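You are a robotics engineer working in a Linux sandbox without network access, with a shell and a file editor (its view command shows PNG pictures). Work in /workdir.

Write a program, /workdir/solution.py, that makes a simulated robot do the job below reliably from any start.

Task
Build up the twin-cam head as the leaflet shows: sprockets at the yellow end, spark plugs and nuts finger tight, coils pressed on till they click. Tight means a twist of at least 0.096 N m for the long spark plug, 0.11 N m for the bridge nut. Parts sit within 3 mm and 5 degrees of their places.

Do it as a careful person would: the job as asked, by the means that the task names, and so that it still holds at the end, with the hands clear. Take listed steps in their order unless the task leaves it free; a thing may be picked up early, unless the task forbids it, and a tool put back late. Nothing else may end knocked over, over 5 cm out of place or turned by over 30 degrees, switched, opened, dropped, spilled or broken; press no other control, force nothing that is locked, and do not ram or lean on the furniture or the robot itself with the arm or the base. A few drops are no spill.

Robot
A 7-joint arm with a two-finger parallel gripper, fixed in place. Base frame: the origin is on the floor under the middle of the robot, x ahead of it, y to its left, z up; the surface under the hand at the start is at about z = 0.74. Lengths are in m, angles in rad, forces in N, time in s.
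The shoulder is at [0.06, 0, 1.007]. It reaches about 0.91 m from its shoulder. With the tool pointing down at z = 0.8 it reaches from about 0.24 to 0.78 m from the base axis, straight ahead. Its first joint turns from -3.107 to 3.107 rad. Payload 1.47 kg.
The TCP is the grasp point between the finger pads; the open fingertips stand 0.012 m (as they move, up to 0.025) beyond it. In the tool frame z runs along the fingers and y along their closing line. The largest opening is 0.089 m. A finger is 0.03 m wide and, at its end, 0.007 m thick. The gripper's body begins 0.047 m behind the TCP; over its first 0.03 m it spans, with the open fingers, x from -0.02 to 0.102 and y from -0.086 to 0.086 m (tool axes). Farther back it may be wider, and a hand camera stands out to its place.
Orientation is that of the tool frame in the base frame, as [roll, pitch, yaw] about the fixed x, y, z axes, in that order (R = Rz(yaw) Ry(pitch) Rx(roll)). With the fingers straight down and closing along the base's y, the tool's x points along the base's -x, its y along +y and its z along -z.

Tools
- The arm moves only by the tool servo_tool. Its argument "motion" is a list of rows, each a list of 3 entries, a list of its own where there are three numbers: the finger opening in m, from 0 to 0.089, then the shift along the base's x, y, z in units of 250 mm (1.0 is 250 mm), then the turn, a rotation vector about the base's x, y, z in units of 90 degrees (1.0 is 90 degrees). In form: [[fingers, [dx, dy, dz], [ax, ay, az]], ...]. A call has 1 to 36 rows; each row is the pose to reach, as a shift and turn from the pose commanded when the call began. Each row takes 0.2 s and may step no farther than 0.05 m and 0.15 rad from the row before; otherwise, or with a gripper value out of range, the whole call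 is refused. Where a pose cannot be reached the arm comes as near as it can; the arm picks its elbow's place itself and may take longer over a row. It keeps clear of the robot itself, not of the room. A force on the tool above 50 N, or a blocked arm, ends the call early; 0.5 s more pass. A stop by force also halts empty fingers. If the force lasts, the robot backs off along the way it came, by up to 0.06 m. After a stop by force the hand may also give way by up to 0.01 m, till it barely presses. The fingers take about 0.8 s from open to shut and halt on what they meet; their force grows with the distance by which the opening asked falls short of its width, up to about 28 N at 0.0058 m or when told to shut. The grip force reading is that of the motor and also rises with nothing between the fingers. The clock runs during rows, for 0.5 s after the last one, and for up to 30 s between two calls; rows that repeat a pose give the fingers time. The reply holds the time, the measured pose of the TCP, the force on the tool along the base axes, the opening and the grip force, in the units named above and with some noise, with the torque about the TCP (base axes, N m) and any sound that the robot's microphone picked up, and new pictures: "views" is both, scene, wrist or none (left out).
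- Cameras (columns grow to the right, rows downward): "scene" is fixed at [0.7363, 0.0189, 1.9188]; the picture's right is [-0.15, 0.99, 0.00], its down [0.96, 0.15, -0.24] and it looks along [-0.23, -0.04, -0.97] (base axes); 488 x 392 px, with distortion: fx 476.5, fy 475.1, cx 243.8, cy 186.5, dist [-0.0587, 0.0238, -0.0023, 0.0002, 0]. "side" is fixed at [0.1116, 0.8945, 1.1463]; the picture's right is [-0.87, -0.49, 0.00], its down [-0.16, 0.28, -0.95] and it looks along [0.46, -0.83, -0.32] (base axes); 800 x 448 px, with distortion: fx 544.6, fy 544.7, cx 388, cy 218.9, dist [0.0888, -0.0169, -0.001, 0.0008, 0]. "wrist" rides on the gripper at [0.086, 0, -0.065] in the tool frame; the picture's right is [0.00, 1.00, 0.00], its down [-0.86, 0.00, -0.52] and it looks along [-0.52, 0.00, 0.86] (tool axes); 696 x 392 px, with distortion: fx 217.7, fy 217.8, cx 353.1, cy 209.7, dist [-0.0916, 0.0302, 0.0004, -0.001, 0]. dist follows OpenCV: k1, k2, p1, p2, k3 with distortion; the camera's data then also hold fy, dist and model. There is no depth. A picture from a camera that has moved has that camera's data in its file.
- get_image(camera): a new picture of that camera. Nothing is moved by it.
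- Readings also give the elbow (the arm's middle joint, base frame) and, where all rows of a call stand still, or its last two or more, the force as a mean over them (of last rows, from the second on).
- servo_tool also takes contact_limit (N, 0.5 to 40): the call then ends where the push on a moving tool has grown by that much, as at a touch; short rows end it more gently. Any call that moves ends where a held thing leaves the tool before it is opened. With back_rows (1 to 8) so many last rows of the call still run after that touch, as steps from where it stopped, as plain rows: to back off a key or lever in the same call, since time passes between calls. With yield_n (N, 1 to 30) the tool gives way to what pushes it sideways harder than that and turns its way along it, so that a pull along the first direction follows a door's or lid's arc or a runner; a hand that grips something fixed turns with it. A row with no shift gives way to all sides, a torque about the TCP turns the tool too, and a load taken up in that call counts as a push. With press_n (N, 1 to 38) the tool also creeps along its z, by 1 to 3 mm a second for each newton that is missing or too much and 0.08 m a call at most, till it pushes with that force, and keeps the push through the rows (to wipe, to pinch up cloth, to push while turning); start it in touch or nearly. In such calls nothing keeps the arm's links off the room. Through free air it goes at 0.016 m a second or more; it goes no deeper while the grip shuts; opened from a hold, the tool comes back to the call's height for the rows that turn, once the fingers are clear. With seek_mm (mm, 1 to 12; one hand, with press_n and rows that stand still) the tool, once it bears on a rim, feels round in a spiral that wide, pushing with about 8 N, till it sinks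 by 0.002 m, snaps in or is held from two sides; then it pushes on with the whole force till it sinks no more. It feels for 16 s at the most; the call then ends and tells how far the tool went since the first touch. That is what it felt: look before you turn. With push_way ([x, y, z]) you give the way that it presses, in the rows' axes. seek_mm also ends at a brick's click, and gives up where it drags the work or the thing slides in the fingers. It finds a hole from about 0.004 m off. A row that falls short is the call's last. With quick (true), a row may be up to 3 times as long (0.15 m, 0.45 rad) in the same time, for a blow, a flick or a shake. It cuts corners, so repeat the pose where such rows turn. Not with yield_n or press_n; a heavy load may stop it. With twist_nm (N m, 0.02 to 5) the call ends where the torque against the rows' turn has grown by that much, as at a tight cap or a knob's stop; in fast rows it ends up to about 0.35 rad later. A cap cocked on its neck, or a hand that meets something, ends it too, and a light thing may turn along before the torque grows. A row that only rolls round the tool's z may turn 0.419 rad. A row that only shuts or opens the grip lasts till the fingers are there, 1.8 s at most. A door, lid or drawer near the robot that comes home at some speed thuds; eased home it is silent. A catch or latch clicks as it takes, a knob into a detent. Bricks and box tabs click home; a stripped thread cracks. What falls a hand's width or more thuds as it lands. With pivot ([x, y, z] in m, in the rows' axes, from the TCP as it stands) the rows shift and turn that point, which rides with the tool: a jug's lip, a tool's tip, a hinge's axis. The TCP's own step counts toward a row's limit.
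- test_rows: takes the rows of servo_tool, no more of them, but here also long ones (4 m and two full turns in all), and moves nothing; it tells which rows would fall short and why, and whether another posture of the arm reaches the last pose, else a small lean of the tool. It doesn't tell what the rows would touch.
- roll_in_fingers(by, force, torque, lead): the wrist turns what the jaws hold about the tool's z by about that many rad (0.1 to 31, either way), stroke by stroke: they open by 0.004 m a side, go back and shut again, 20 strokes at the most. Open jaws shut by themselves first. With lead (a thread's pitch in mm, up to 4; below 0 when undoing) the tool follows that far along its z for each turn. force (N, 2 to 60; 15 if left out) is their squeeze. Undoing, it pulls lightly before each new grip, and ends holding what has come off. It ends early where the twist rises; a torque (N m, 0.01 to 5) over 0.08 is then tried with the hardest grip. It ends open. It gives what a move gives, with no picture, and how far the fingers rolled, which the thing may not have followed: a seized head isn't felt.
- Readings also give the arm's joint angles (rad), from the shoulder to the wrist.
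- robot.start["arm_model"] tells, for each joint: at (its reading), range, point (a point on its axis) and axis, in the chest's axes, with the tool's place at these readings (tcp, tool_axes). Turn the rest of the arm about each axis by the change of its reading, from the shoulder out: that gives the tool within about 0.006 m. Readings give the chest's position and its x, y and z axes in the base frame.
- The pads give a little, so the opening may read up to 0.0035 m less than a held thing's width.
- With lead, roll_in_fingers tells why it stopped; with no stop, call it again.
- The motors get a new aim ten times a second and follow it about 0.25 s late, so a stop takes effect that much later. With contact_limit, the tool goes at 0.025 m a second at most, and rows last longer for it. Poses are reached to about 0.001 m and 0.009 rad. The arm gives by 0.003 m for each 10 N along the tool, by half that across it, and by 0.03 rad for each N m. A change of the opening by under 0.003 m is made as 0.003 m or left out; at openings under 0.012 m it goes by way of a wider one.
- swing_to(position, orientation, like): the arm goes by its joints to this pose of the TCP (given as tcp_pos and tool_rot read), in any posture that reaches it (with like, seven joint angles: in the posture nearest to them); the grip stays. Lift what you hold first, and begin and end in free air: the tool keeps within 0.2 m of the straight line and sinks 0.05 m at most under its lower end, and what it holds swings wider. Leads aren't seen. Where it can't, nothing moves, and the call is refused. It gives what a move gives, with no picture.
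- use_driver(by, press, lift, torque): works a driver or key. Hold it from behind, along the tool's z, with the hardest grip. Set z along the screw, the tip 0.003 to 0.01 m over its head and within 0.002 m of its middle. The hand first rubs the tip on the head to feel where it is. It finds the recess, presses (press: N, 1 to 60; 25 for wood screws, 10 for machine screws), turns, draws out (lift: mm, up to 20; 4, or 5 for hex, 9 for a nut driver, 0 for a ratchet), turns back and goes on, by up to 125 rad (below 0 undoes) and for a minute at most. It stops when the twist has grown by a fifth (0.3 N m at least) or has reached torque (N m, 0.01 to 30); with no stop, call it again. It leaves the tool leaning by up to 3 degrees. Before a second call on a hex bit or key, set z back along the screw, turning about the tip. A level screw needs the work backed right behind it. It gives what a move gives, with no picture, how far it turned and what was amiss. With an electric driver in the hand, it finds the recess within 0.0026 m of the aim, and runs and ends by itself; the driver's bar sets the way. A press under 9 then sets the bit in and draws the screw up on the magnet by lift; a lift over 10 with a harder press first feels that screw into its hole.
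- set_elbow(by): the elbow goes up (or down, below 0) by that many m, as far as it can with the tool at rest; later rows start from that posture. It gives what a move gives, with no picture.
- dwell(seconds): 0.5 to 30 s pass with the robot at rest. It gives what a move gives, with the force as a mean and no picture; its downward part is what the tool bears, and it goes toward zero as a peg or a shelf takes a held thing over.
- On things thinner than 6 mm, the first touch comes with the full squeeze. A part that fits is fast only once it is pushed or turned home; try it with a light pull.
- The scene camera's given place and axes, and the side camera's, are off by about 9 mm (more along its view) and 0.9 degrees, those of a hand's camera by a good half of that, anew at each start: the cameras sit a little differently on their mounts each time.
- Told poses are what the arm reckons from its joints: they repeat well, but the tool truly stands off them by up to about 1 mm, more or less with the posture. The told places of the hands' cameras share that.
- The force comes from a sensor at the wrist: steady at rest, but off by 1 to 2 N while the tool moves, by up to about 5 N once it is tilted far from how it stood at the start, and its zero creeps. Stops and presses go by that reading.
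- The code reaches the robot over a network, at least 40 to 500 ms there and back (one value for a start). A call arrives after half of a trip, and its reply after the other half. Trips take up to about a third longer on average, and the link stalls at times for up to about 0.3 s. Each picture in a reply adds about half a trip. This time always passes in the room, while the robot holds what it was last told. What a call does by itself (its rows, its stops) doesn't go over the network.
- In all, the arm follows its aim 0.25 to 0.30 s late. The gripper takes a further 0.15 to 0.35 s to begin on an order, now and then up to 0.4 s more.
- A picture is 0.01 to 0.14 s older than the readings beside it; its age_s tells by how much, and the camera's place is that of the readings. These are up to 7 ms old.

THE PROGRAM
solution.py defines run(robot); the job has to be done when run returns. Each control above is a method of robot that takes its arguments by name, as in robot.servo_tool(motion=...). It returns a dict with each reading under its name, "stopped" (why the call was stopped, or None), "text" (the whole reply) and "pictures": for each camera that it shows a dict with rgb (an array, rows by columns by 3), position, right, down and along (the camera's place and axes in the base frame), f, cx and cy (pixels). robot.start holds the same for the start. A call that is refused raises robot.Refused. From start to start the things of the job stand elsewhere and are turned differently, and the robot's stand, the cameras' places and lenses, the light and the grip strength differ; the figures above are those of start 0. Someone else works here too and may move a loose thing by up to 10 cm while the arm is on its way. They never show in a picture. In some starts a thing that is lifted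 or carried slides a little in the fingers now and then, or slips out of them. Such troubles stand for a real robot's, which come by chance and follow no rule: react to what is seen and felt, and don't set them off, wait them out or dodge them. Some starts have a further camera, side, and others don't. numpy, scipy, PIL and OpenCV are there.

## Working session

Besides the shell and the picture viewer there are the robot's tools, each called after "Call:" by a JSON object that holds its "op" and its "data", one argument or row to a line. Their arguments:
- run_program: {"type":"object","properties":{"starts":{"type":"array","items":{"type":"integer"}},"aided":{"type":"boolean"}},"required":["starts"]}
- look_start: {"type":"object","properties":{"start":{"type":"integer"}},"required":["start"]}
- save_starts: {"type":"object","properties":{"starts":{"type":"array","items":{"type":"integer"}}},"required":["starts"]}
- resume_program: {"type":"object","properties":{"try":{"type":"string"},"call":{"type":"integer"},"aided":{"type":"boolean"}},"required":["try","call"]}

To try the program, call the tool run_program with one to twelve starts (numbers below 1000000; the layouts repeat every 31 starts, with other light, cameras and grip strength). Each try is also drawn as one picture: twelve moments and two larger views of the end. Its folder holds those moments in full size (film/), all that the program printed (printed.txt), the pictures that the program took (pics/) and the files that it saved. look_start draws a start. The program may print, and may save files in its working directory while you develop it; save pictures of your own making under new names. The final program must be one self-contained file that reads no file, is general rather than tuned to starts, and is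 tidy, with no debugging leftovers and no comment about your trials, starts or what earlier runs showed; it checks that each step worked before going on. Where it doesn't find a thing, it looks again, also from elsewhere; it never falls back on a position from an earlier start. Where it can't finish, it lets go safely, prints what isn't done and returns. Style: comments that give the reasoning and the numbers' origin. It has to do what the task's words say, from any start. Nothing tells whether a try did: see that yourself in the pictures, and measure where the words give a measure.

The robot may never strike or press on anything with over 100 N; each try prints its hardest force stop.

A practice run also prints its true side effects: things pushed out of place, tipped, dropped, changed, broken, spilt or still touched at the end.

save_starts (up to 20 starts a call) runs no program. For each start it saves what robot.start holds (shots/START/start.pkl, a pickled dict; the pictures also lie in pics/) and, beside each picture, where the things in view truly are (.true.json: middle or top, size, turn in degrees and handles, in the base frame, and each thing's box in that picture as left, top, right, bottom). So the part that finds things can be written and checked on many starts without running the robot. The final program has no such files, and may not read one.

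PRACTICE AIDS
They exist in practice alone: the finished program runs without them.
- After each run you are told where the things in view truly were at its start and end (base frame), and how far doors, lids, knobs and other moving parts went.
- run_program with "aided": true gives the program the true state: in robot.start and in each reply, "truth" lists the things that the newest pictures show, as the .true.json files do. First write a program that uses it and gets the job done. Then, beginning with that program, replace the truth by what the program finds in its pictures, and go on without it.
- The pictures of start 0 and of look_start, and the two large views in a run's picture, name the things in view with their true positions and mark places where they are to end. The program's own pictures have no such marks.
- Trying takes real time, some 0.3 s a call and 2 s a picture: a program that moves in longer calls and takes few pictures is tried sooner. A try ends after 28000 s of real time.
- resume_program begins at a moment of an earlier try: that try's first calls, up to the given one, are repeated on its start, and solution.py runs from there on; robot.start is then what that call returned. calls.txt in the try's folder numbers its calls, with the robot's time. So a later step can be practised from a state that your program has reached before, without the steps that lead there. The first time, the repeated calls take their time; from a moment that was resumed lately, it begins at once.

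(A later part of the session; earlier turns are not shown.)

```bash
cd /workdir && cat src/a_geometry.py src/b_models.py
```

```text
"""Builds up the twin-cam head in the leaflet's order: plugs, tappets, camshafts, bridges, nuts, coils.

All seeing is done with the wrist camera. Every thing has a small model: a colour pattern that finds it
in pictures laid flat onto the table, edges that fix its pose, and solids that the hand has to keep clear
of. Sizes were measured in close pictures and are written in mm; poses are 4 x 4 matrices in m.
"""
import heapq
from contextlib import suppress
from dataclasses import dataclass, field, replace
from functools import cached_property, lru_cache
from itertools import islice, product, takewhile

import cv2
import numpy as np
from scipy import fft, ndimage, sparse
from scipy.optimize import least_squares
from scipy.sparse.csgraph import dijkstra
from scipy.spatial.transform import Rotation

MM = 0.001
DEG = np.pi / 180
X, Y, Z = np.eye(3)
inv = np.linalg.inv
norm = np.linalg.norm


class Trouble(Exception):
    """A step did not work out."""


class Short(Trouble):
    """The arm could not take a pose from the posture it was in."""


class Gone(Trouble):
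    """A thing is not where it was expected."""

    def __init__(self, thing):
        super().__init__(f"the {thing.kind.name} is not where it was expected")
        self.thing = thing


class Missing(Exception):
    """A thing is nowhere to be seen."""


# ---------------------------------------------------------------- frames and solids

def pose(position=(0, 0, 0), rotation=(0, 0, 0)):
    T = np.eye(4)
    T[:3, :3] = Rotation.from_rotvec(rotation).as_matrix()
    T[:3, 3] = position
    return T


def shift(x=0.0, y=0.0, z=0.0):
    return pose((x * MM, y * MM, z * MM))


def raised(T, mm):
    return shift(z=mm) @ T


def turn(axis, angle):
    return pose(rotation=axis * angle)


def nudged(T, step):
    """T moved by six numbers in its own frame: a shift and a rotation vector."""
    return T @ pose(step[:3], step[3:])


def apply(T, points):
    return points @ T[:3, :3].T + T[:3, 3]


def spin(A, B):
    """The rotation vector, in base axes, that takes A's orientation to B's."""
    return Rotation.from_matrix(B[:3, :3] @ A[:3, :3].T).as_rotvec()


def between(A, B, share):
    T = pose(rotation=spin(A, B) * share) @ A
    T[:3, 3] = A[:3, 3] + share * (B[:3, 3] - A[:3, 3])
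    return T


def heading(T):
    return np.arctan2(T[1, 0], T[0, 0])


def apart(A, B):
    return norm(A[:3, 3] - B[:3, 3])


def wrapped(angle):
    return (angle + np.pi) % (2 * np.pi) - np.pi


def unit(v):
    return v / (norm(v, axis=-1, keepdims=True) + 1e-12)


# A solid is (pose, half sizes, whether it is a cylinder about its own z).

def box(x, y, z):
    spans = np.sort(np.array([x, y, z], float)) * MM
    return pose(spans.mean(1)), (spans[:, 1] - spans[:, 0]) / 2, False


def post(radius, z, x=0, y=0):
    return shift(x, y, np.mean(z)), np.array([radius, radius, abs(z[1] - z[0]) / 2]) * MM, True


def shaft(radius, x):
    return placed(turn(Y, np.pi / 2), [post(radius, x)])[0]


def placed(T, solids):
    return [(T @ S, half, is_round) for S, half, is_round in solids]


def distance(points, solids, horizon=0.03):
    """Signed distance from each point to the nearest solid, exact up to the horizon."""
    nearest = np.full(len(points), horizon)
    low, high = points.min(0) - horizon, points.max(0) + horizon
    for S, half, is_round in solids:
        extent = np.abs(S[:3, :3]) @ half
        if np.any(S[:3, 3] + extent < low) or np.any(S[:3, 3] - extent > high):
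            continue
        q = np.abs((points - S[:3, 3]) @ S[:3, :3])
        d = np.c_[np.hypot(q[:, 0], q[:, 1]), q[:, 2]] - half[1:] if is_round else q - half
        nearest = np.minimum(nearest, norm(np.maximum(d, 0), axis=1) + np.minimum(d.max(1), 0))
    return nearest


def skin(solids, step):
    """Points all over the solids' faces, about a step apart."""
    points = []
    for S, half, is_round in solids:
        grid = np.stack(np.meshgrid(*[np.linspace(-1, 1, int(2 * h / step) + 2) for h in half]), -1).reshape(-1, 3)
        grid = grid[np.abs(grid).max(1) > 0.999]
        if is_round:
            grid[:, :2] = unit(grid[:, :2]) * np.abs(grid[:, :2]).max(1, keepdims=True)
        points.append(apply(S, grid * half))
    return np.vstack(points)


# ---------------------------------------------------------------- the hand

TIP = 25.0                 # mm from the TCP to the fingertips at openings up to 30 mm
OPEN = 0.089
DOWN = turn(X, np.pi)      # fingers down, camera toward the base's +x


def tip_length(gap):
    """The fingers ride on 55 mm links, so their tips draw back from 25 to 12 mm as they open."""
    return np.sqrt(55 ** 2 - (gap / MM / 2 - 9) ** 2) - 30


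@lru_cache(maxsize=None)
def hand_points(gap_mm):
    """Points on what the camera sees of the hand, and on the rest of it, in the tool frame."""
    tip, inner = tip_length(gap_mm * MM), gap_mm / 2
    fingers, links = [], []
    for s in (-1, 1):
        fingers += [box((-15, 15), (s * inner, s * (inner + 8)), (tip - 4, tip)),
                    box((-15, 15), (s * inner, s * (inner + 11.5)), (tip - 42, tip - 5))]
        links += [box((-15, 15), (s * (inner + 2), s * (inner + 24)), (tip - 56, tip - 38)),
                  box((-15, 15), (s * (inner + 5), s * (inner + 48)), (tip - 75, tip - 52))]
    palm = [box((-26, 37), (-52, 52), (-78, -47))]
    body = [box((-38, 38), (-52, 52), (-150, -78)), box((-62, -38), (-18, 18), (-120, -78))]
    camera = [box((68, 110), (-18, 18), (-97, -50)), box((38, 85), (-9, 9), (-128, -75))]
    # No stud fits between points that are 7 mm apart.
    return (np.vstack([skin(fingers, 0.004), skin(links + palm, 0.007)]),
            np.vstack([skin(body + camera, 0.007), skin([post(50, (-300, -150))], 0.014)]))


# ---------------------------------------------------------------- models of the things

COLOURS = ("light", "blue", "yellow", "rosy", "green", "wood", "brass", "red", "grey", "dark")


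def edge(points, tangents, normals, colour, rising, radius=0.0):
    """Rows of point, tangent, normal, limb radius, colour and whether that rises (1) or falls (-1) along the normal.

    With 0, any change of that colour or of brightness will do."""
    rows = np.zeros((len(points), 12))
    rows[:, :3], rows[:, 3:6], rows[:, 6:9] = points * MM, tangents, normals
    rows[:, 9:] = radius * MM, COLOURS.index(colour), rising
    return rows


def ring(centre, radius, colour, rising, count=24, flare=0):
    """A level circle; flare tips its normals up or down, for the rim of an end face that may be seen from the side."""
    t = np.arange(count) * 2 * np.pi / count
    out = np.c_[np.cos(t), np.sin(t), 0 * t]
    return edge(centre + radius * out, np.cross(Z, out), out + flare * Z, colour, rising)


def hoop(centre, axis, radius, toward, colour, rising, angles):
    """Points round a cylinder, where one material follows another along its axis."""
    t = np.array(angles)[:, None] * DEG
    out = np.cos(t) * toward + np.sin(t) * np.cross(axis, toward)
    return edge(centre + radius * out, np.cross(axis, out), axis, colour, rising)


def line(a, b, normal, colour, rising, count):
    return edge(np.linspace(a, b, count), unit(np.subtract(b, a)), normal, colour, rising)


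def rectangle(x, y, z, colour, rising, count):
    """The four sides of a level face, short of its corners."""
    return np.vstack([line((x[0] + 2, at, z), (x[1] - 2, at, z), out, colour, rising, count) for at, out in zip(y, (-Y, Y))]
                     + [line((at, y[0] + 2, z), (at, y[1] - 2, z), out, colour, rising, count) for at, out in zip(x, (-X, X))])


def limbs(a, b, radius, colour, rising, count):
    """The two outlines of a cylinder; where they lie on it depends on the view."""
    return np.vstack([edge(np.linspace(a, b, count), unit(np.subtract(b, a)), 0, colour, rising, r)
                      for r in (radius, -radius)])


def patch(x, y):
    axes = [np.linspace(*span, int(abs(span[1] - span[0]) / 1.5) + 2) for span in (x, y)]
    return np.stack(np.meshgrid(*axes), -1).reshape(-1, 2) * MM


def disc(outer, inner=0, x=0, y=0):
    points = patch((-outer, outer), (-outer, outer))
    r = norm(points, axis=1) / MM
    return points[(r >= inner) & (r <= outer)] + (x * MM, y * MM)


def border(x, y, start=3, width=6):
    """A band round a rectangle."""
    points = patch(np.add(x, (-start - width, start + width)), np.add(y, (-start - width, start + width)))
    outside = np.abs(points / MM - (np.mean(x), np.mean(y))) - (np.ptp(x) / 2, np.ptp(y) / 2)
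    return points[outside.max(1) >= start]


@dataclass(eq=False)
class Kind:
    """How a part looks while it lies one way up, or, with stances, after a fall.

    pattern: (colour, mm over its support, weight, patches) as seen from above; a good match scores near 1.
    rest, stance: the origin's height over the support, and the orientation at yaw 0.
    turns: yaws (degrees) that look different from each other.
    loose: how far the pose may be from a match, as x, y, z (mm) and roll, pitch, yaw (degrees) in level axes.
    stances: the orientations in which it can come to rest."""
    name: str
    solids: list
    pattern: list
    rest: float = 0
    stance: np.ndarray = field(default_factory=pose)
    turns: int = 360
    edges: np.ndarray = None
    loose: tuple = (5, 5, 0.4, 0, 0, 0)
    least: float = 0.45
    count: int = 1
    part: "Kind" = None
    stances: tuple = ()

    def __post_init__(self):
        self.part = self.part or self

    @cached_property
    def hull(self):
        return skin(self.solids, 0.006)


ON_ITS_SIDE, UPSIDE_DOWN = turn(Y, np.pi / 2), turn(X, np.pi)


def both(*values):
    return [s * v for v in values for s in (-1, 1)]


# The head's frame lies in the middle of its deck: x toward the yellow end, y toward the exhaust side.
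DECK = 80
BORES = list(product(both(22, 58), both(45)))
WELLS = [(x, 0) for x in both(40)]
STUDS = list(product(both(92), both(68.5)))
DRAINS = list(product(both(73.5), both(19)))
HEAD = Kind(
    "head", rest=DECK, turns=180, loose=(5, 5, 0.4, 0, 0, 3), least=0.5,
    solids=[box((-103, 103), (-83, 83), (-DECK, 0))] + placed(shift(z=-40), [shaft(17, (-124, -100))])
    + [box((s * 83, s * 101), (-80, 80), (0, 27)) for s in (-1, 1)]
    + [box((-101, 101), (s * 73, s * 81), (0, 3)) for s in (-1, 1)]
    + [post(4, (27, 60), *at) for at in STUDS] + [post(14, (0, 4), *at) for at in WELLS],
    pattern=[("grey", DECK, 0.6, [patch((-98, 98), (-76, 76))]),
             ("grey", DECK, -0.3, [border((-103, 103), (-83, 83), 8)]),
             ("light", DECK, 0.8, [disc(20, 16, *at) for at in BORES] + [disc(13, 9, *at) for at in WELLS]),
             ("light", DECK, -0.8, [disc(13.5, 9, *at) for at in BORES] + [disc(6, 0, *at) for at in WELLS] * 4)],
    edges=np.vstack([ring((*at, 0), 14.4, "light", 1) for at in BORES]
                    + [ring((*at, 0), 4.5, "light", 1, 12) for at in DRAINS]
                    + [ring((*at, 4), 7.15, "light", 1, 16) for at in WELLS]))

TAPPET = Kind(
    "tappet", rest=13, turns=0, count=8, solids=[post(14, (-13, 13))],
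    pattern=[("grey", 26, 1.1, [disc(12)]), ("grey", 26, -1.6, [disc(22, 17)])],
    edges=np.vstack([ring((0, 0, 13), 13.9, "grey", -1, 32), ring((0, 0, 13), 11.7, "light", 1, 32)]))

NUT = Kind(
    "nut", rest=6, turns=0, count=4, least=0.3, solids=[post(9, (-6, -5)), post(7.2, (-5, 6))],
    pattern=[("brass", 6, 1.2, [disc(7)]), ("brass", 6, -2.0, [disc(19, 13)])],
    edges=np.vstack([ring((0, 0, 6), 4, "yellow", 1), ring((0, 0, -5.2), 9, "yellow", -1)]))

PLUG = Kind(
    "spark plug", rest=48, turns=0, count=2, least=0.3, loose=(5, 5, 0.4, 0.7, 0.7, 0),
    solids=[post(7, (-41, -24)), post(9.4, (-24, -3)), post(5.5, (-3, 33)), post(3, (33, 41))],
    pattern=[(colour, h, weight, [points]) for h in (50, 62, 74) for colour, weight, points in
             (("grey", 0.3, disc(4)), ("grey", -0.35, disc(18, 12)), ("blue", 0.15, disc(4)), ("blue", -0.15, disc(18, 12)))],
    edges=np.vstack([limbs((0, 0, 1), (0, 0, 31), 5.5, "blue", -1, 16), limbs((0, 0, 35), (0, 0, 40), 3, "blue", 0, 4),
                     ring((0, 0, 41), 3, "blue", 0, 12)]))

BRIDGE = Kind(
    "bridge", rest=11, turns=180, count=2, loose=(5, 5, 0.4, 0, 0, 3),
    solids=[box((-80, 80), (-9, 9), (-11, 11)), box((-50, 50), (-3, 3), (11, 14))],
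    pattern=[("grey", 22, 0.9, [patch((-78, 78), (-6, 6))]), ("grey", 22, -0.8, [patch((-80, 80), (s * 14, s * 19)) for s in (-1, 1)]),
             ("grey", 22, -0.2, [patch((s * 84, s * 90), (-7, 7)) for s in (-1, 1)]),
             ("light", 22, 0.25, [patch((s * 52, s * 61), (-5, 5)) for s in (-1, 1)]),
             ("light", 22, -0.25, [disc(3, 0, x) for x in both(68.5)])],
    edges=np.vstack([ring((x, 0, 11), 4.5, "light", 1) for x in both(68.5)]
                    + [line((-76, 9 * s, 11), (76, 9 * s, 11), s * Y, "grey", -1, 20) for s in (-1, 1)]
                    + [line((80 * s, -6, 11), (80 * s, 6, 11), s * X, "grey", -1, 5) for s in (-1, 1)]))

# A camshaft's frame lies between the middle lobes, x toward the sprocket, the lobes' noses level.
LOBES = both(22, 58)
NECKS = [(-78, -67), (-49, -31), (-13, 13), (31, 49), (67, 76)]
LOBE_CIRCLES = [(x, y * np.sign(x), radius) for x in LOBES for y, radius in ((0, 15), (15.7, 6.3))]


def lobe_rims(x):
    """The rims of a lobe's two faces: base circle, nose, and the flanks, which touch both at 56 degrees from the nose."""
    angles = np.r_[np.linspace(-56, 56, 5), [56] * 5, np.linspace(56, 304, 12), [304] * 5] * DEG
    nose = np.r_[[1] * 5, np.linspace(1, 0, 7)[1:-1], [0] * 12, np.linspace(0, 1, 7)[1:-1]][:, None]
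    out = np.sign(x) * np.c_[0 * angles, np.cos(angles), np.sin(angles)]
    points = x * X + (15 - 8.7 * nose) * out + 15.7 * nose * np.sign(x) * Y
    return np.vstack([edge(points + 6.1 * s * X, np.cross(X, out), out + s * X, "light", 0) for s in (-1, 1)])


def camshaft(name, has_phaser):
    solids = [shaft(9.2, (-105, 112)), shaft(12, (-105, -80)), shaft(16, (78, 106)), shaft(35.5, (112, 118)),
              shaft(27, (118, 135)) if has_phaser else shaft(6, (118, 124)), shaft(6, (118, 141 if has_phaser else 124))]
    solids += [placed(shift(x, y), [shaft(radius, (-6.1, 6.1))])[0] for x, y, radius in LOBE_CIRCLES]
    solids += [placed(shift(x, 7.8 * np.sign(x)), [shaft(10.6, (-6.1, 6.1))])[0] for x in LOBES]
    pattern = [("grey", 42, 0.55, [patch((-100, 105), (-6, 6))]), ("grey", 38, -0.5, [patch((-100, 75), (s * 24, s * 29)) for s in (-1, 1)]),
               ("light", 50, 0.45, [patch((x - 5, x + 5), (-7, 7)) for x in LOBES + both(92)]),
               ("light", 46, -0.45, [patch((a + 2, b - 2), (-6, 6)) for a, b in NECKS]),
               ("dark", 42, 0.3, [patch((112, 118), (-30, 30))]),
               ("brass", 50, 0.15 if has_phaser else -0.3, [patch((122, 134), (-20, 20))])]
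    edges = [limbs((a, 0, 0), (b, 0, 0), 9.2, "light", 1, (b - a) // 3) for a, b in NECKS]
    edges += [hoop((x + 6.1 * s, 0, 0), s * X, 14.9, Z, "light", -1, range(-24, 25, 12)) for x in LOBES for s in (-1, 1)]
    return Kind(name, solids, pattern, rest=36, edges=np.vstack(edges), loose=(5, 5, 10, 0, 6, 3))


CAMSHAFTS = INLET, EXHAUST = camshaft("inlet camshaft", True), camshaft("exhaust camshaft", False)

# A coil's frame lies at its middle, z toward its head, x toward the connector.
ROUND = range(0, 360, 15)
COIL = Kind(
    "coil", rest=16, count=2, loose=(6, 6, 8, 0, 10, 3), stance=ON_ITS_SIDE @ turn(Z, np.pi),
    solids=[post(10.75, (-47, -2)), post(11.2, (-2, 25)), box((-16, 16), (-13, 13), (26, 46)),
            box((-13, 13), (-16, 16), (26, 46)), box((16, 27), (-8, 8), (29, 43))],
    pattern=[("red", 16, 0.75, [patch((-44, -5), (-7, 7))]), ("red", 16, -0.6, [border((-47, -2), (-11, 11))]),
             ("grey", 18, 0.3, [patch((1, 44), (-8, 8))]), ("wood", 18, -0.2, [patch((1, 44), (-8, 8))])],
    edges=np.vstack([limbs((0, 0, -45), (0, 0, -5), 10.75, "rosy", -1, 16), limbs((0, 0, 1), (0, 0, 22), 11.2, "light", 1, 7),
                     hoop((0, 0, -2), Z, 11, X, "rosy", -1, ROUND), hoop((0, 0, -47), -Z, 10.5, X, "rosy", -1, ROUND)]))
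STANDING_COIL = replace(
    COIL, rest=59, stance=pose(), turns=0, loose=(5, 5, 5, 2, 2, 0), least=0.5,
    edges=np.vstack([COIL.edges, rectangle((-12, 12), (-12, 12), 47, "light", 0, 8), rectangle((16, 27), (-8, 8), 43, "light", 0, 5)]),
    pattern=[("grey", 104, 0.5, [disc(13)]), ("grey", 104, -0.4, [disc(36, 29)]), ("red", 24, 1.0, [disc(9)]),
             ("red", 24, -1.0, [disc(40, 30)])])

LYING_PLUG = replace(
    PLUG, rest=8, stance=ON_ITS_SIDE, turns=360, least=0.45,
    pattern=[("grey", 10, 0.8, [patch((-38, 34), (-3.5, 3.5))]), ("grey", 10, -0.8, [patch((-40, 40), (s * 13, s * 18)) for s in (-1, 1)]),
             ("light", 10, 0.3, [patch((0, 28), (-3, 3))]), ("light", 10, -0.3, [patch((-39, -26), (-4, 4))])])
LOOKS = {INLET: [INLET], EXHAUST: [EXHAUST], BRIDGE: [BRIDGE], COIL: [COIL, STANDING_COIL], PLUG: [PLUG, LYING_PLUG],
         TAPPET: [TAPPET], NUT: [NUT]}


def fallen(part, stances, yaws, edges):
    """After a fall a thing may lie any way up and on any background, so all its edges count."""
    return replace(part, edges=np.vstack(edges), loose=(6, 6, 6, 10 * (part is not COIL), 10, 10),
                   stances=tuple(turn(Z, yaw * DEG) @ stance for stance in stances
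                                 for yaw in (yaws if abs(stance[2, 2]) < 0.5 or part.turns else (0,))))


FACES = [turn(X, k * np.pi / 2) for k in range(4)]
FALLEN = {kind.part: kind for kind in [
    fallen(TAPPET, [pose(), ON_ITS_SIDE], range(0, 180, 30),
           [ring((0, 0, 13 * s), 13.9, "grey", 0, 32, s) for s in (-1, 1)] + [ring((0, 0, 13 * s), 11.9, "light", 1) for s in (-1, 1)]
           + [limbs((0, 0, -11), (0, 0, 11), 14, "grey", 0, 10)]),
    fallen(NUT, [pose(), UPSIDE_DOWN, ON_ITS_SIDE], range(0, 360, 30),
           [ring((0, 0, 6 * s), 4, "yellow", 1, 16) for s in (-1, 1)] + [limbs((0, 0, -3), (0, 0, 5), 6.9, "yellow", -1, 6),
            ring((0, 0, -5.5), 8.8, "yellow", -1, flare=-1), ring((0, 0, 6), 6.9, "yellow", -1, 16, 1)]),
    fallen(PLUG, [ON_ITS_SIDE], (0, 180),
           [limbs((0, 0, 0), (0, 0, 30), 5.5, "grey", 0, 12), limbs((0, 0, -39), (0, 0, -26), 7, "light", 1, 8),
            limbs((0, 0, -23), (0, 0, -18), 9.4, "grey", 0, 3), limbs((0, 0, 35), (0, 0, 40), 3, "grey", 0, 3),
            hoop((0, 0, -41), -Z, 6.5, X, "light", 1, ROUND), hoop((0, 0, -24), Z, 7.5, X, "light", 1, ROUND)]),
    fallen(BRIDGE, FACES[:3], (0, 180),
           [ring((x, 0, z), 4.5, "light", 1) for x in both(68.5) for z in both(11)]
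           + [line((-76, y, 11), (76, y, 11), (0, y, 11), "grey", 0, 20) for y in both(9)]
           + [line((a, y, -11), (b, y, -11), (0, y, -11), "grey", 0, (b - a) // 6) for y in both(9) for a, b in ((-78, -59), (-31, 31), (59, 78))]
           + [line((x, -6, -11), (x, 6, -11), X, "grey", 0, 4) for x in both(33, 57, 80)]
           + [line((x, -6, 11), (x, 6, 11), X, "grey", 0, 4) for x in both(80)]
           + [line((x, y, -8), (x, y, 8), X, "grey", 0, 4) for x in both(80) for y in both(9)]
           + [line((-48, y, 14), (48, y, 14), Y, "light", 0, 12) for y in both(3)]),
    fallen(COIL, [COIL.stance], (0, 180), [COIL.edges])]
    + [fallen(cam, [turn(X, roll * DEG) for roll in range(0, 360, 45)], (0, 180),
              [limbs((a, 0, 0), (b, 0, 0), 9.2, "light", 1, (b - a) // 5) for a, b in NECKS]
              + [limbs((x - 5, y, 0), (x + 5, y, 0), radius, "grey", 0, 5) for x, y, radius in LOBE_CIRCLES]
              + [lobe_rims(x) for x in LOBES])
       for cam in CAMSHAFTS]}

# What merely stands in the way.
TRAY = Kind("tray", [box((-121, 121), (-61, 61), (0, 16))], turns=180,
            pattern=[("wood", 14, 1, [patch((-118, 118), (-58, 58))]), ("wood", 14, -0.8, [border((-120, 120), (-60, 60))])])
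CRADLE = Kind("cradle", [box((-105, 105), (-85, 85), (0, 10))] + [box((s * 83, s * 102), (-72, 72), (0, 43)) for s in (-1, 1)],
              turns=180, least=0.35,
              pattern=[("green", 10, -1, [patch((-102, 102), (-82, 82))]), ("wood", 10, -0.8, [border((-105, 105), (-85, 85))]),
                       ("wood", 10, 0.6, [patch((-102, 102), (-82, 82))]),
                       ("wood", 43, 0.4, [patch((s * 85, s * 100), (-68, 68)) for s in (-1, 1)])])
RACK = Kind("rack", [box((-126, 0), (-29, 29), (0, 24)), box((0, 126), (-29, 29), (0, 12))] + [post(5, (12, 42), x) for x in (31, 95)],
            pattern=[("wood", 24, 0.5, [patch((-124, -2), (-26, 26))]), ("wood", 12, 0.5, [patch((2, 124), (-26, 26))]),
                     ("wood", 18, -0.8, [border((-126, 126), (-29, 29), 5)])]
            + [("grey", h, 0.15, [disc(4, 0, x) for x in (-96, -36)]) for h in (50, 62, 74)])      # the plugs in it
# An A3 sheet on a stand that leans back by 25 degrees; its frame lies in the middle of its lower edge, x behind it.
# Its foot is drawn out over the mat that it hides, or its drawings would be taken for things that lie there.
LEAFLET = Kind("leaflet", placed(turn(Y, 25 * DEG), [box((-3, 6), (-213, 213), (0, 305))]) + [box((0, 400), (-213, 213), (0, 8))],
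               pattern=[("grey", h, weight / 3, [patch(np.add(x, 0.466 * h), y) for y in ys]) for h in (10, 60, 120)
                        for weight, x, ys in ((1, (2, 8), [(-205, 205)]), (-0.6, (0, 8), [(-235, -215), (215, 235)]))]
               + [("grey", 4, -0.6, [patch((-14, -4), (-205, 205))])])


@dataclass(eq=False)
class Seat:
    """A place on the head. turns are the yaws that the thing may go on at; entry is how far (mm) it sinks
    from the first touch it can make; release is by how many mm the fingers open to leave it."""
    part: Kind
    pose: np.ndarray
    turns: tuple
    entry: float
    release: float


# In the leaflet's order. Heights over the deck follow from the sizes: the plug as it stands on its thread,
# the nut on the stud's tip, the coil as it hangs loose on the plug.
PLUG_SLIDE = 32             # mm of plain ceramic along which a plug may slide in the fingers, unseen
SEATS = ([Seat(PLUG, shift(*at, 33), ROUND, 38 + PLUG_SLIDE, 8) for at in WELLS]
         + [Seat(TAPPET, shift(*at, -1), ROUND, 14, 7) for at in BORES]
         + [Seat(INLET, shift(0, -45, 27), (0,), 14, 8), Seat(EXHAUST, shift(0, 45, 27), (0,), 14, 8)]
         + [Seat(BRIDGE, shift(x, 0, 38.5) @ turn(Z, np.pi / 2), (0, 180), 33, 6) for x in both(92)]
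         + [Seat(NUT, shift(*at, 63.2), ROUND, 3, 8) for at in STUDS]
         + [Seat(COIL, shift(*at, 74.5) @ turn(Z, -np.pi / 2), ROUND, 42, 12) for at in WELLS])
PITCH = 1.25                # mm, of both threads
# The twist to stop at (N m: half as much again as is asked, to allow for the sensor), and the thread's length in turns.
THREADS = {PLUG: (0.15, 4), NUT: (0.17, 6)}


@dataclass(eq=False)
class Thing:
    kind: Kind
    pose: np.ndarray
    seat: Seat = None           # once it is on the head
    share: float = 0.0          # of its edges that matched when it was last examined
    rolled: float = 0.0         # rad that it has been screwed down
    is_squared: bool = False    # a coil that has been turned true on its plug
    has_clicked: bool = False
    tried: list = field(default_factory=list)       # tool poses that it has been gripped at

    @property
    def part(self):
        return self.kind.part

    @property
    def solids(self):
        return placed(self.pose, self.kind.solids)

    @property
    def axis(self):
        return self.pose[:3, 0 if self.part in (INLET, EXHAUST, BRIDGE) else 2]

    @property
    def stands(self):
        return abs(self.axis[2]) > 0.75

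    @property
    def level(self):
        """Its frame, turned so that z points about up and, where it lies, x along it."""
        if self.part is BRIDGE:
            return max((self.pose @ R for R in FACES + [ON_ITS_SIDE, inv(ON_ITS_SIDE)]), key=lambda T: T[2, 2])
        if self.stands:
            return self.pose @ turn(X, np.pi * (self.axis[2] < 0))
        T, side = self.pose.copy(), unit(np.cross(Z, self.axis))
        T[:3, :3] = np.c_[self.axis, side, np.cross(self.axis, side)]
        return T
```

```bash
cd /workdir && cat src/c_vision.py src/d_arm.py
```

```text
# ---------------------------------------------------------------- pictures

def ramp(value, low, high):
    return np.clip((value - low) / (high - low), 0, 1)


class View:
    """A wrist picture, split into colour maps, with the pose of the tool that took it."""

    def __init__(self, picture, tool, gap, eye):
        self.tool, self.gap, self.eye = tool, gap, eye
        self.rgb = picture["rgb"]
        self.size = np.array(self.rgb.shape[1::-1])
        self.told = pose(picture["position"])
        self.told[:3, :3] = Rotation.from_matrix(np.transpose([picture[k] for k in ("right", "down", "along")])).as_matrix()
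        self.focal = np.array([picture["f"], picture.get("fy", picture["f"])])
        self.centre = np.array([picture["cx"], picture["cy"]])
        self.dist = picture.get("dist", [0] * 5)
        self.maps = eye.colour_maps(self.rgb)

    @property
    def camera(self):
        return nudged(self.told, self.eye.error)

    def project(self, points, camera=None):
        camera = self.camera if camera is None else camera
        q = (points - camera[:3, 3]) @ camera[:3, :3]
        depth = np.maximum(q[..., 2], 1e-3)
        x, y = np.clip(q[..., 0] / depth, -4, 4), np.clip(q[..., 1] / depth, -4, 4)
        k1, k2, p1, p2, k3 = self.dist
        r2 = x * x + y * y
        gain = 1 + r2 * (k1 + r2 * (k2 + r2 * k3))
        bent = [x * gain + 2 * p1 * x * y + p2 * (r2 + 2 * x * x), y * gain + p1 * (r2 + 2 * y * y) + 2 * p2 * x * y]
        return np.stack(bent, -1) * self.focal + self.centre

    def colour(self, name, uv, how=cv2.INTER_LINEAR):
        return sample(self.maps[COLOURS.index(name)].astype(np.float32), uv, how)

    def unhidden(self, carried=None):
        """1 where neither the hand nor what it carries is in the way."""
        points = hand_points(round(self.gap / MM))[0]
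        points = apply(self.tool, points if carried is None else np.vstack([points, carried]))
        depth = apply(inv(self.camera), points)[:, 2]
        radii = self.focal[0] * self.eye.doubt / np.maximum(depth, 0.02)
        mask = np.zeros(self.size[::-1], np.uint8)
        mask[3:-3, 3:-3] = 1
        for (u, v), radius in zip(self.project(points)[depth > 0.02], radii[depth > 0.02]):
            cv2.circle(mask, (int(u), int(v)), int(radius), 0, -1)
        return mask


def sample(image, uv, how=cv2.INTER_LINEAR):
    uv = np.asarray(uv, np.float32)
    return cv2.remap(image, uv[..., 0], uv[..., 1], how)


class Eye:
    """What is learnt about the wrist camera: how it sits on its mount, and its colour cast."""

    def __init__(self):
        self.error = np.zeros(6)
        self.doubt = 0.012          # m by which the fingers' outline is widened; smaller once calibrated
        self.mat = np.array([84.0, 110.0, 105.0])

    def colour_maps(self, rgb):
        """Materials are told apart by log ratios to the green mat's colour, which cancels exposure and cast."""
        sharp = rgb.astype(np.float32) + 5
        soft = cv2.GaussianBlur(sharp, (0, 0), 0.7)
        r, g, b = np.moveaxis(soft[::3, ::3], -1, 0)
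        on_mat = (r < 0.86 * g) & (b > 0.8 * g) & (b < 1.08 * g) & (g > 50)
        if on_mat.mean() > 0.05:
            self.mat = np.median(soft[::3, ::3][on_mat], axis=0)
        r, g, b = np.moveaxis(np.log(soft / self.mat.astype(np.float32)), -1, 0)
        redness, yellowness = r - g - 0.25, g - b + 0.085      # both are 0 on bare metal
        green, warm = ramp(-redness, 0.04, 0.2), ramp(yellowness, 0.08, 0.2)
        red, brass = ramp(redness - 0.4 * yellowness, 0.18, 0.5), ramp(yellowness, 0.38, 0.6)
        grey = (1 - green) * (1 - warm) * (1 - red)
        ruddy, light, blue = np.moveaxis(sharp / (2 * self.mat).astype(np.float32), -1, 0)
        wood, dark = warm * (1 - green) * (1 - brass) * (1 - red), ramp(-g, 0.2, 0.7) * (1 - green)
        maps = [light, blue, 0.8 * ruddy - blue, ruddy - 1.5 * light, green * (1 - brass), wood, brass * (1 - red), red, grey, dark]
        return np.stack(maps).astype(np.float16)


class Plan:
    """Pictures laid flat onto level planes and averaged: only what lies at a plane's height stays sharp."""
    CELL = 0.002

    def __init__(self, views, table, low, high):
        self.views, self.table, self.low = views, table, np.array(low, float)
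        self.shape = tuple(fft.next_fast_len(int(n), True) for n in (np.array(high) - low) / self.CELL)
        self.grid = self.low + np.moveaxis(np.indices(self.shape), 0, -1) * self.CELL
        self.masks = [view.unhidden() for view in views]
        self.layers = {}

    def cells(self, points):
        cells = np.rint((points[..., :2] - self.low) / self.CELL).astype(int)
        return tuple(np.moveaxis(np.clip(cells, 0, np.array(self.shape) - 1), -1, 0))

    def layer(self, colour, height):
        if (colour, height) not in self.layers:
            coarse = self.grid[::4, ::4]
            points = np.dstack([coarse, np.full(coarse.shape[:2], self.table + height * MM)])
            cells = np.moveaxis(np.indices(self.shape)[::-1], 0, -1) / 4
            total, weights = np.zeros(self.shape, np.float32), np.full(self.shape, 1e-4, np.float32)
            for view, mask in zip(self.views, self.masks):
                rays = view.camera[:3, 3] - points
                # Steep views count most: in them tall things hide least.
                steep = np.maximum(rays[..., 2] / norm(rays, axis=-1), 0) ** 6
                fine = sample(np.dstack([view.project(points), steep]).astype(np.float32), cells)
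                weight = fine[..., 2] * sample(mask, fine[..., :2], cv2.INTER_NEAREST)
                total += weight * view.colour(colour, fine[..., :2])
                weights += weight
            self.layers[colour, height] = total / weights
        return self.layers[colour, height]

    def score(self, kind, places, lift):
        """The pattern's score at places given as rows of x, y, yaw."""
        total = 0
        for colour, height, weight, patches in kind.pattern:
            points = np.vstack(patches)
            points = points[::1 + len(points) // 500] @ (1, 1j)
            at = (places[:, :1] + 1j * places[:, 1:2] + np.exp(1j * places[:, 2:]) * points - self.low @ (1, 1j)) / self.CELL
            total = total + weight * sample(self.layer(colour, height + lift), np.dstack([at.imag, at.real])).mean(1)
        return total

    def match(self, kind, allowed=True, lift=0, most=None):
        """The best separate matches of a kind's pattern, as (score, pose)."""
        step = 8 * DEG
        best, best_yaw = np.full(self.shape, -9.0), np.zeros(self.shape)
        spectra = {(c, h): fft.rfft2(self.layer(c, h + lift)) for c, h, _, _ in kind.pattern}
        for yaw in np.arange(0, max(kind.turns, 1) * DEG, step):
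            kernels = {key: np.zeros(self.shape, np.float32) for key in spectra}
            for colour, height, weight, patches in kind.pattern:
                at = -np.exp(1j * yaw) * (np.vstack(patches) @ (1, 1j)) / self.CELL
                cells = tuple(np.rint(v).astype(int) % n for v, n in zip((at.real, at.imag), self.shape))
                np.add.at(kernels[colour, height], cells, weight / len(at))
            score = fft.irfft2(sum(spectra[key] * fft.rfft2(kernels[key]) for key in spectra), self.shape)
            best_yaw[score > best] = yaw
            best = np.maximum(best, score)
        best = np.where(allowed, best, -9)
        found = []
        for _ in range(most or kind.count + 3):
            cell = np.unravel_index(best.argmax(), self.shape)
            if best[cell] < 0.6 * kind.least:
                break
            place = np.r_[self.grid[cell], best_yaw[cell]]
            for scale in (1, 0.5, 0.25):
                places = place + scale * np.array(list(product(*[range(-2, 3)] * 3))) * (
                    self.CELL, self.CELL, step / 4 if kind.turns else 0)
                scores = self.score(kind, places, lift)
                place = places[scores.argmax()]
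            T = pose((*place[:2], self.table + (kind.rest + lift) * MM), Z * place[2]) @ kind.stance
            best[self.under(placed(T, kind.solids), 0.006)] = -9
            best[norm(self.grid - self.grid[cell], axis=-1) < 0.012] = -9
            if scores.max() >= kind.least:
                found.append((scores.max(), T))
        return sorted(found, key=lambda match: -match[0])

    def under(self, solids, margin):
        """The cells beneath the solids."""
        covered = np.zeros(self.shape, np.uint8)
        for solid in solids:
            cells = (skin([solid], np.max(solid[1]) / 2)[:, :2] - self.low) / self.CELL
            cv2.fillConvexPoly(covered, cv2.convexHull(np.rint(cells[:, ::-1]).astype(np.int32)), 1)
        return cv2.distanceTransform(1 - covered, cv2.DIST_L2, 3) <= margin / self.CELL


def outline(kind, T, viewpoint):
    """The kind's edge points in its own frame, with limbs where they lie as seen from the viewpoint."""
    points, tangents, normals, radius = np.split(kind.edges[:, :10].copy(), (3, 6, 9), axis=1)
    to_camera = apply(inv(T), viewpoint) - points
    to_camera -= tangents * np.sum(to_camera * tangents, 1, keepdims=True)
    sine = np.abs(radius) / norm(to_camera, axis=1, keepdims=True)
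    side = np.sign(radius) * np.cross(tangents, unit(to_camera))
    rim = side * np.sqrt(1 - np.minimum(sine, 1) ** 2) + unit(to_camera) * sine
    return points + np.abs(radius) * rim, tangents, np.where(radius != 0, rim, normals)


def in_sight(view, mask, points, solids):
    """Which points are in the picture, with neither the mask nor a solid before them."""
    rays = points[:, None] + unit(view.camera[:3, 3] - points)[:, None] * np.r_[2:10:2, 10:90:5][:, None] * MM
    free = distance(rays.reshape(-1, 3), solids, 0.001).reshape(len(points), -1).min(1) > -0.0006
    return free & (sample(mask, view.project(points)[None], cv2.INTER_NEAREST)[0] > 0)


def find_edges(view, mask, kind, T, solids, reach):
    """Looks across each visible model edge, up to reach pixels, for the picture's edge.

    Returns the model points that found one, where they found it, the direction looked along, and how many looked."""
    own, tangents, normals = outline(kind, T, view.camera[:3, 3])
    points = apply(T, own)
    uv = view.project(points)
    across = unit(view.project(apply(T, own + 1e-4 * tangents)) - uv)[:, ::-1] * (1, -1)
    lean = np.sum(across * (view.project(apply(T, own + 1e-4 * normals)) - uv), 1)
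    across *= np.sign(lean)[:, None]
    seen = in_sight(view, mask, points, solids)
    offsets = np.arange(-reach - 1, reach + 1.01, 0.25)
    scans = uv[:, None] + offsets[:, None] * across[:, None]
    colours, rising = kind.edges[:, 10].astype(int), kind.edges[:, 11:]
    profiles = np.zeros((len(COLOURS), *scans.shape[:2]))
    for colour in {0, *colours}:
        profiles[colour] = view.colour(COLOURS[colour], scans, cv2.INTER_CUBIC)
    slopes = profiles[..., 6:] - profiles[..., :-6]
    slope = slopes[colours, np.arange(len(own))]
    # Noise passes twice as easily for an edge of either sign, so that has to be stronger.
    slope = np.where(rising == 0, np.maximum(np.abs(slope), np.abs(slopes[0])) - 0.02, slope * rising)
    left, middle, right, offsets = slope[:, :-2], slope[:, 1:-1], slope[:, 2:], offsets[4:-4]
    strength = np.where((middle >= left) & (middle >= right), middle, 0)
    best = np.arange(len(own)), np.argmax(strength * np.exp(-(offsets / reach) ** 2), 1)
    offset = offsets[best[1]] + 0.125 * (left - right)[best] / ((left + right - 2 * middle)[best] - 1e-9)
    found = seen & (strength[best] > 0.03)
    return own[found], (uv + offset[:, None] * across)[found], across[found], seen.sum()


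def softened(misses, scale):
    """Misses beyond the scale belong to some other edge, and count for less and less (Cauchy's loss)."""
    return np.sign(misses) * scale * np.sqrt(np.log1p((misses / scale) ** 2))


def fit(kind, T, views, loose=None, axes=None, obstacles=(), carried=None, start=6.0, calibrate=False):
    """Moves T, within what is loose, till the model's edges lie on the pictures' edges.

    Returns the pose and the share of the visible edge that matches to a pixel. loose counts along T's own axes
    or the given ones; start is how far (mm) the edges may be off at first. With calibrate, the camera's place
    on its mount is fitted too."""
    axes = T if axes is None else axes
    spread = np.array(kind.loose if loose is None else loose) * np.repeat([MM, DEG], 3)
    spread = np.r_[spread, np.repeat([0.008, 0.02], 3) * calibrate]
    free, eye = spread > 0, views[0].eye
    first_error, masks = eye.error.copy(), [view.unhidden(carried) for view in views]

    def unpack(x):
        step = np.zeros(12)
        step[free] = x * spread[free]
        return nudged(axes, step[:6]) @ inv(axes) @ T, first_error + step[6:]

    def misses(x):
        moved, error = unpack(x)
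        return np.concatenate([np.sum((view.project(apply(moved, own), nudged(view.told, error)) - uv) * across, 1)
                               for view, (own, uv, across, _) in zip(views, finds)])

    x = np.zeros(free.sum())
    for share in (1, 0.6, 0.35, 0.2, 0):
        now, eye.error = unpack(x)
        solids = placed(now, kind.solids) + list(obstacles)
        reaches = [np.clip(share * start * MM * view.focal[0] / apart(view.camera, now), 1.5, 14) for view in views]
        finds = [find_edges(view, mask, kind, now, solids, reach) for view, mask, reach in zip(views, masks, reaches)]
        x = least_squares(lambda x: np.r_[softened(misses(x), max(reaches) / 3), x], x, ftol=1e-4, xtol=1e-4).x
    now, eye.error = unpack(x)
    return now, np.sum(np.abs(misses(x)) < 1) / max(sum(find[3] for find in finds), 12)


def turned_to_connector(T, views):
    """A coil's pose, turned about its axis so that the grey connector and the black sides of its head match best."""
    connector = skin([box((19, 27), (-8, 8), (31, 43))], 0.004)
    side = skin([box((16, 16), (-10, 10), (31, 43))], 0.004)
    sides = np.vstack([apply(turn(Z, k * np.pi / 2), side) for k in (1, 2, 3)])
    masks = [view.unhidden() for view in views]

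    def score(T):
        total = 0
        for view, mask in zip(views, masks):
            for points, solids, sign in ((connector, COIL.solids[:-1], -1), (sides, COIL.solids, 1)):
                points = apply(T, points)
                uv = view.project(points)[None]
                black = ramp(-view.colour("light", uv), -0.42, -0.27)
                fits = view.colour("grey", uv) * (1 - black) if sign < 0 else black
                total += np.mean((fits - 0.5) * in_sight(view, mask, points, placed(T, solids)))
        return total

    return max((T @ turn(Z, angle * DEG) for angle in range(0, 360, 10)), key=score)


def turned_to_shim(T, views):
    """A tappet's pose with z toward its shim, which is evenly lit from some side; the hollow always shows floor and wall.

    Between the darkest and the brightest twentieth there is a fifth at most on a shim, and two fifths in a hollow."""
    def unevenness(T):
        face = apply(T @ shift(z=13), np.pad(disc(9.5), ((0, 0), (0, 1))))
        levels = [np.percentile(view.colour("light", view.project(face)[None]), (5, 95))
                  for view in views if unit(view.camera[:3, 3] - T[:3, 3]) @ T[:3, 2] > 0.3]
        return min([(high - low) / (high + 0.1) for low, high in levels], default=0.33)

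    return min(T, T @ UPSIDE_DOWN, key=unevenness)


def turned_to_sprocket(T, views):
    """A camshaft's pose with x toward the end that shows the dark sprocket and no mat: its lobes are the same both ways round."""
    def darkness(T):
        face = apply(T @ shift(x=115), np.pad(disc(33, 20), ((0, 0), (1, 0))))
        pixels = [view.project(face)[None] for view in views]
        return sum(np.mean((view.colour("dark", uv) - view.colour("green", uv) / 2) * sample(view.unhidden(), uv))
                   for view, uv in zip(views, pixels))

    return max(T, T @ turn(Z, np.pi), key=darkness)


# ---------------------------------------------------------------- the arm

SHOULDER = np.array([0.06, 0.0, 1.007])
UPPER_ARM, FOREARM, REACH = 0.298, 0.351, 0.91      # lengths are from the robot's arm model
WRIST_BEHIND, WRIST_BESIDE = 0.247, 0.076           # from the TCP and the tool's axis
CAMERA = pose((0.0865, 0, -0.065), Y * -31.1 * DEG) @ turn(Z, np.pi / 2)      # in the tool frame


def outward(T):
    return unit((T[:3, 3] - SHOULDER) * (1, 1, 0))


def bearing(T):
    return np.arctan2(T[1, 3] - SHOULDER[1], T[0, 3] - SHOULDER[0])


def twist(T):
    """About the last joint's angle: 0 with the camera on the side away from the robot."""
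    ahead = unit(np.cross(T[:3, 2], np.cross(Z, outward(T))))
    return np.arctan2(-T[:3, 1] @ ahead, T[:3, 0] @ ahead)


def wrist(T):
    """From the shoulder to the wrist joint."""
    return T[:3, 3] - SHOULDER - WRIST_BEHIND * T[:3, 2] + WRIST_BESIDE * unit(np.cross(np.cross(Z, outward(T)), T[:3, 2]))


def overreach(T):
    """1 if the pose is too far out, -1 if the elbow would fold back toward the post behind the robot, else 0."""
    x, y, z = apply(inv(T), SHOULDER)       # at full stretch the wrist joint lies on the shoulder's side of the hand
    if np.hypot(z + WRIST_BEHIND, np.hypot(x, y) - WRIST_BESIDE) > UPPER_ARM + FOREARM - 0.011:
        return 1
    span = wrist(T)
    return -int(span @ outward(T) < 0.1 + 0.5 * max(span[2], 0))


def posture(T):
    """Joint angles with the elbow straight above the line from shoulder to wrist (law of cosines)."""
    span, out = wrist(T), outward(T)
    length, slope = norm(span), np.arctan2(span @ out, span[2])
    at_shoulder, at_wrist = (np.arccos(np.clip((a * a + length ** 2 - b * b) / (2 * a * length), -1, 1))
                             for a, b in ((UPPER_ARM, FOREARM), (FOREARM, UPPER_ARM)))
    second, fourth = slope - at_shoulder - 0.177, at_shoulder + at_wrist + 0.4      # both links are cranked
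    sixth = np.arctan2(T[:3, 2] @ out, T[2, 2]) % (2 * np.pi) - second - fourth
    return [float(q) for q in (np.arctan2(span[1], span[0]), second, 0, fourth, 0, sixth, twist(T))]


def arm_points(T):
    """Points along the underside of the wrist joint and the forearm, which come low when the hand leans outward."""
    second = posture(T)[1] + 0.177
    elbow = UPPER_ARM * (np.sin(second) * outward(T) + np.cos(second) * Z)
    beside = np.cross(Z, outward(T))
    return np.vstack([SHOULDER + np.linspace(wrist(T), elbow, 8) + offset
                      for offset in (-0.055 * Z, 0.07 * beside - 0.03 * Z, -0.07 * beside - 0.03 * Z)])


def in_reach(T):
    """The last joint ends at 175 degrees, and a sideways lean uses up some of that.

    To bend the wrist far backward, the arm winds its other joints up to their ends."""
    sideways = np.arcsin(abs(T[:3, 2] @ np.cross(Z, outward(T))))
    return overreach(T) == 0 and abs(twist(T)) + sideways < 152 * DEG and posture(T)[5] > -0.4


def within_reach(T):
    """The pose, drawn in or out no more than the reach asks."""
    for _ in range(60):
        if not overreach(T):
            break
        T = pose(-0.005 * overreach(T) * outward(T)) @ T
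    return T


def climb(T, height):
    """Waypoints from T up to a height, as straight as the reach allows."""
    path = [T]
    while path[-1][2, 3] < height - 1e-6:
        path.append(within_reach(raised(path[-1], min(40, (height - path[-1][2, 3]) / MM))))
    return path


def about_base(angle):
    return pose(SHOULDER) @ turn(Z, angle) @ pose(-SHOULDER)


def untwisted(T):
    """The pose with the first and the last joint at 0."""
    return about_base(-bearing(T)) @ T @ turn(Z, -twist(T))


def blend(A, B, share, first_joint):
    """A pose between A and B as the joints pass it, which is never across the last joint's end."""
    return (about_base(first_joint) @ between(untwisted(A), untwisted(B), share)
            @ turn(Z, twist(A) + share * (twist(B) - twist(A))))


def arc(A, B):
    """Waypoints from A to B, round the base."""
    steps = apart(A, B) / 0.035, abs(twist(B) - twist(A)) / 0.25, norm(spin(untwisted(A), untwisted(B))) / 0.12
    return [blend(A, B, s, bearing(A) + s * (bearing(B) - bearing(A))) for s in np.linspace(0, 1, int(max(steps)) + 2)[1:]]


class Arm:
    """The robot's controls, with poses as matrices. Rows are steps from the measured pose, which takes out sag."""

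    def __init__(self, robot):
        self.robot, self.eye = robot, Eye()
        self.opening = OPEN         # as asked for
        self.holding = False
        self.heard = ""
        self.note(robot.start)

    def note(self, reply):
        self.reply, self.gap = reply, reply["finger_gap"]
        self.tool = pose(reply["tcp_pos"], Rotation.from_euler("xyz", reply["tool_rot"]).as_rotvec())
        self.heard += "".join(line for line in reply["text"].splitlines() if line.startswith("heard"))
        if self.holding and (self.gap < 0.004 or "left the tool" in reply["text"]):
            self.holding = False
            raise Trouble("it slipped out of the fingers")
        return reply["stopped"]

    def call(self, control, **arguments):
        """Returns why the call was stopped, if it was."""
        try:
            return self.note(getattr(self.robot, control)(**arguments))
        except self.robot.Refused as refusal:
            raise Short(str(refusal)) from None

    def send(self, poses, origin, openings=None, **options):
        openings = openings or [self.opening] * len(poses)
        rows = [[float(opening), ((T[:3, 3] - origin[:3, 3]) / 0.25).tolist(), (spin(origin, T) / (np.pi / 2)).tolist()]
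                for opening, T in zip(openings, poses)]
        self.opening = openings[-1]
        return self.call("servo_tool", motion=rows, **options)

    def stay(self, rows=1, **options):
        return self.send([self.tool] * rows, self.tool, **options)

    def rows_along(self, waypoints, speed):
        poses = [self.tool]
        for target in waypoints:
            start = poses[-1]
            count = int(max(apart(start, target) / (0.2 * speed), norm(spin(start, target)) / 0.13)) + 1
            poses += [between(start, target, i / count) for i in range(1, count + 1)]
        return poses

    def move(self, *waypoints, speed=0.2, look=False):
        """Goes through free air; anything that ends it early is trouble. May return a picture from the end."""
        poses = self.rows_along(waypoints, speed) + [waypoints[-1]]
        for i in range(0, len(poses) - 1, 22):
            views = "wrist" if look and i + 23 >= len(poses) else "none"
            stopped = self.send(poses[i + 1:i + 23], poses[i], views=views)
            if stopped:
                raise Trouble(stopped)
            if "out of reach" in self.reply["text"]:
                raise Short("the arm fell short")
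        return self.view() if look else None

    def rise(self, height):
        """Goes up. A wrist that has wandered to a joint's end does not follow rows, and is unwound by a swing."""
        path = climb(self.tool, height)
        if len(path) > 1:
            try:
                self.move(*path[1:])
            except Short:
                self.swing(path[-1])

    def back_off(self):
        """Draws the fingers back along themselves, and then up."""
        clear = within_reach(self.tool @ shift(z=-30))
        with suppress(Short):
            self.move(*climb(clear, self.tool[2, 3] + 0.07), speed=0.12)

    def settle(self, target):
        """Goes to the pose and takes out what the arm misses it by."""
        for _ in range(3):
            if apart(self.tool, target) < 0.0003 and norm(spin(self.tool, target)) < 0.004:
                break
            self.move(target, speed=0.08)

    def feel(self, *waypoints, force=5):
        """Creeps along the waypoints; tells whether it touched something on the way.

        Steel meeting steel gives a blow of about 2 N for each mm/s."""
        poses = self.rows_along(waypoints, 0.018)
        return bool(self.send(poses[:0:-(1 + len(poses) // 36)][::-1], self.tool, contact_limit=force))

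    def swing(self, target):
        """Goes by the joints, into the upright elbow posture: a long run of rows lets the elbow wander."""
        where = dict(position=target[:3, 3].tolist(), orientation=Rotation.from_matrix(target[:3, :3]).as_euler("xyz").tolist())
        for wish in (dict(like=posture(target)), {}):
            with suppress(Short):
                stopped = self.call("swing_to", **where, **wish)
                if stopped:
                    raise Trouble(stopped)
                return
        self.move(*arc(self.tool, target))

    def open(self, opening):
        self.holding = False
        if abs(opening - self.opening) > 1e-6:
            self.opening = opening
            self.stay()

    def shut(self):
        self.open(0.0)
        self.holding = self.gap > 0.004

    def view(self):
        return View(self.reply["pictures"]["wrist"], self.tool, self.gap, self.eye)

    def look(self):
        self.stay(views="wrist")
        return self.view()
```

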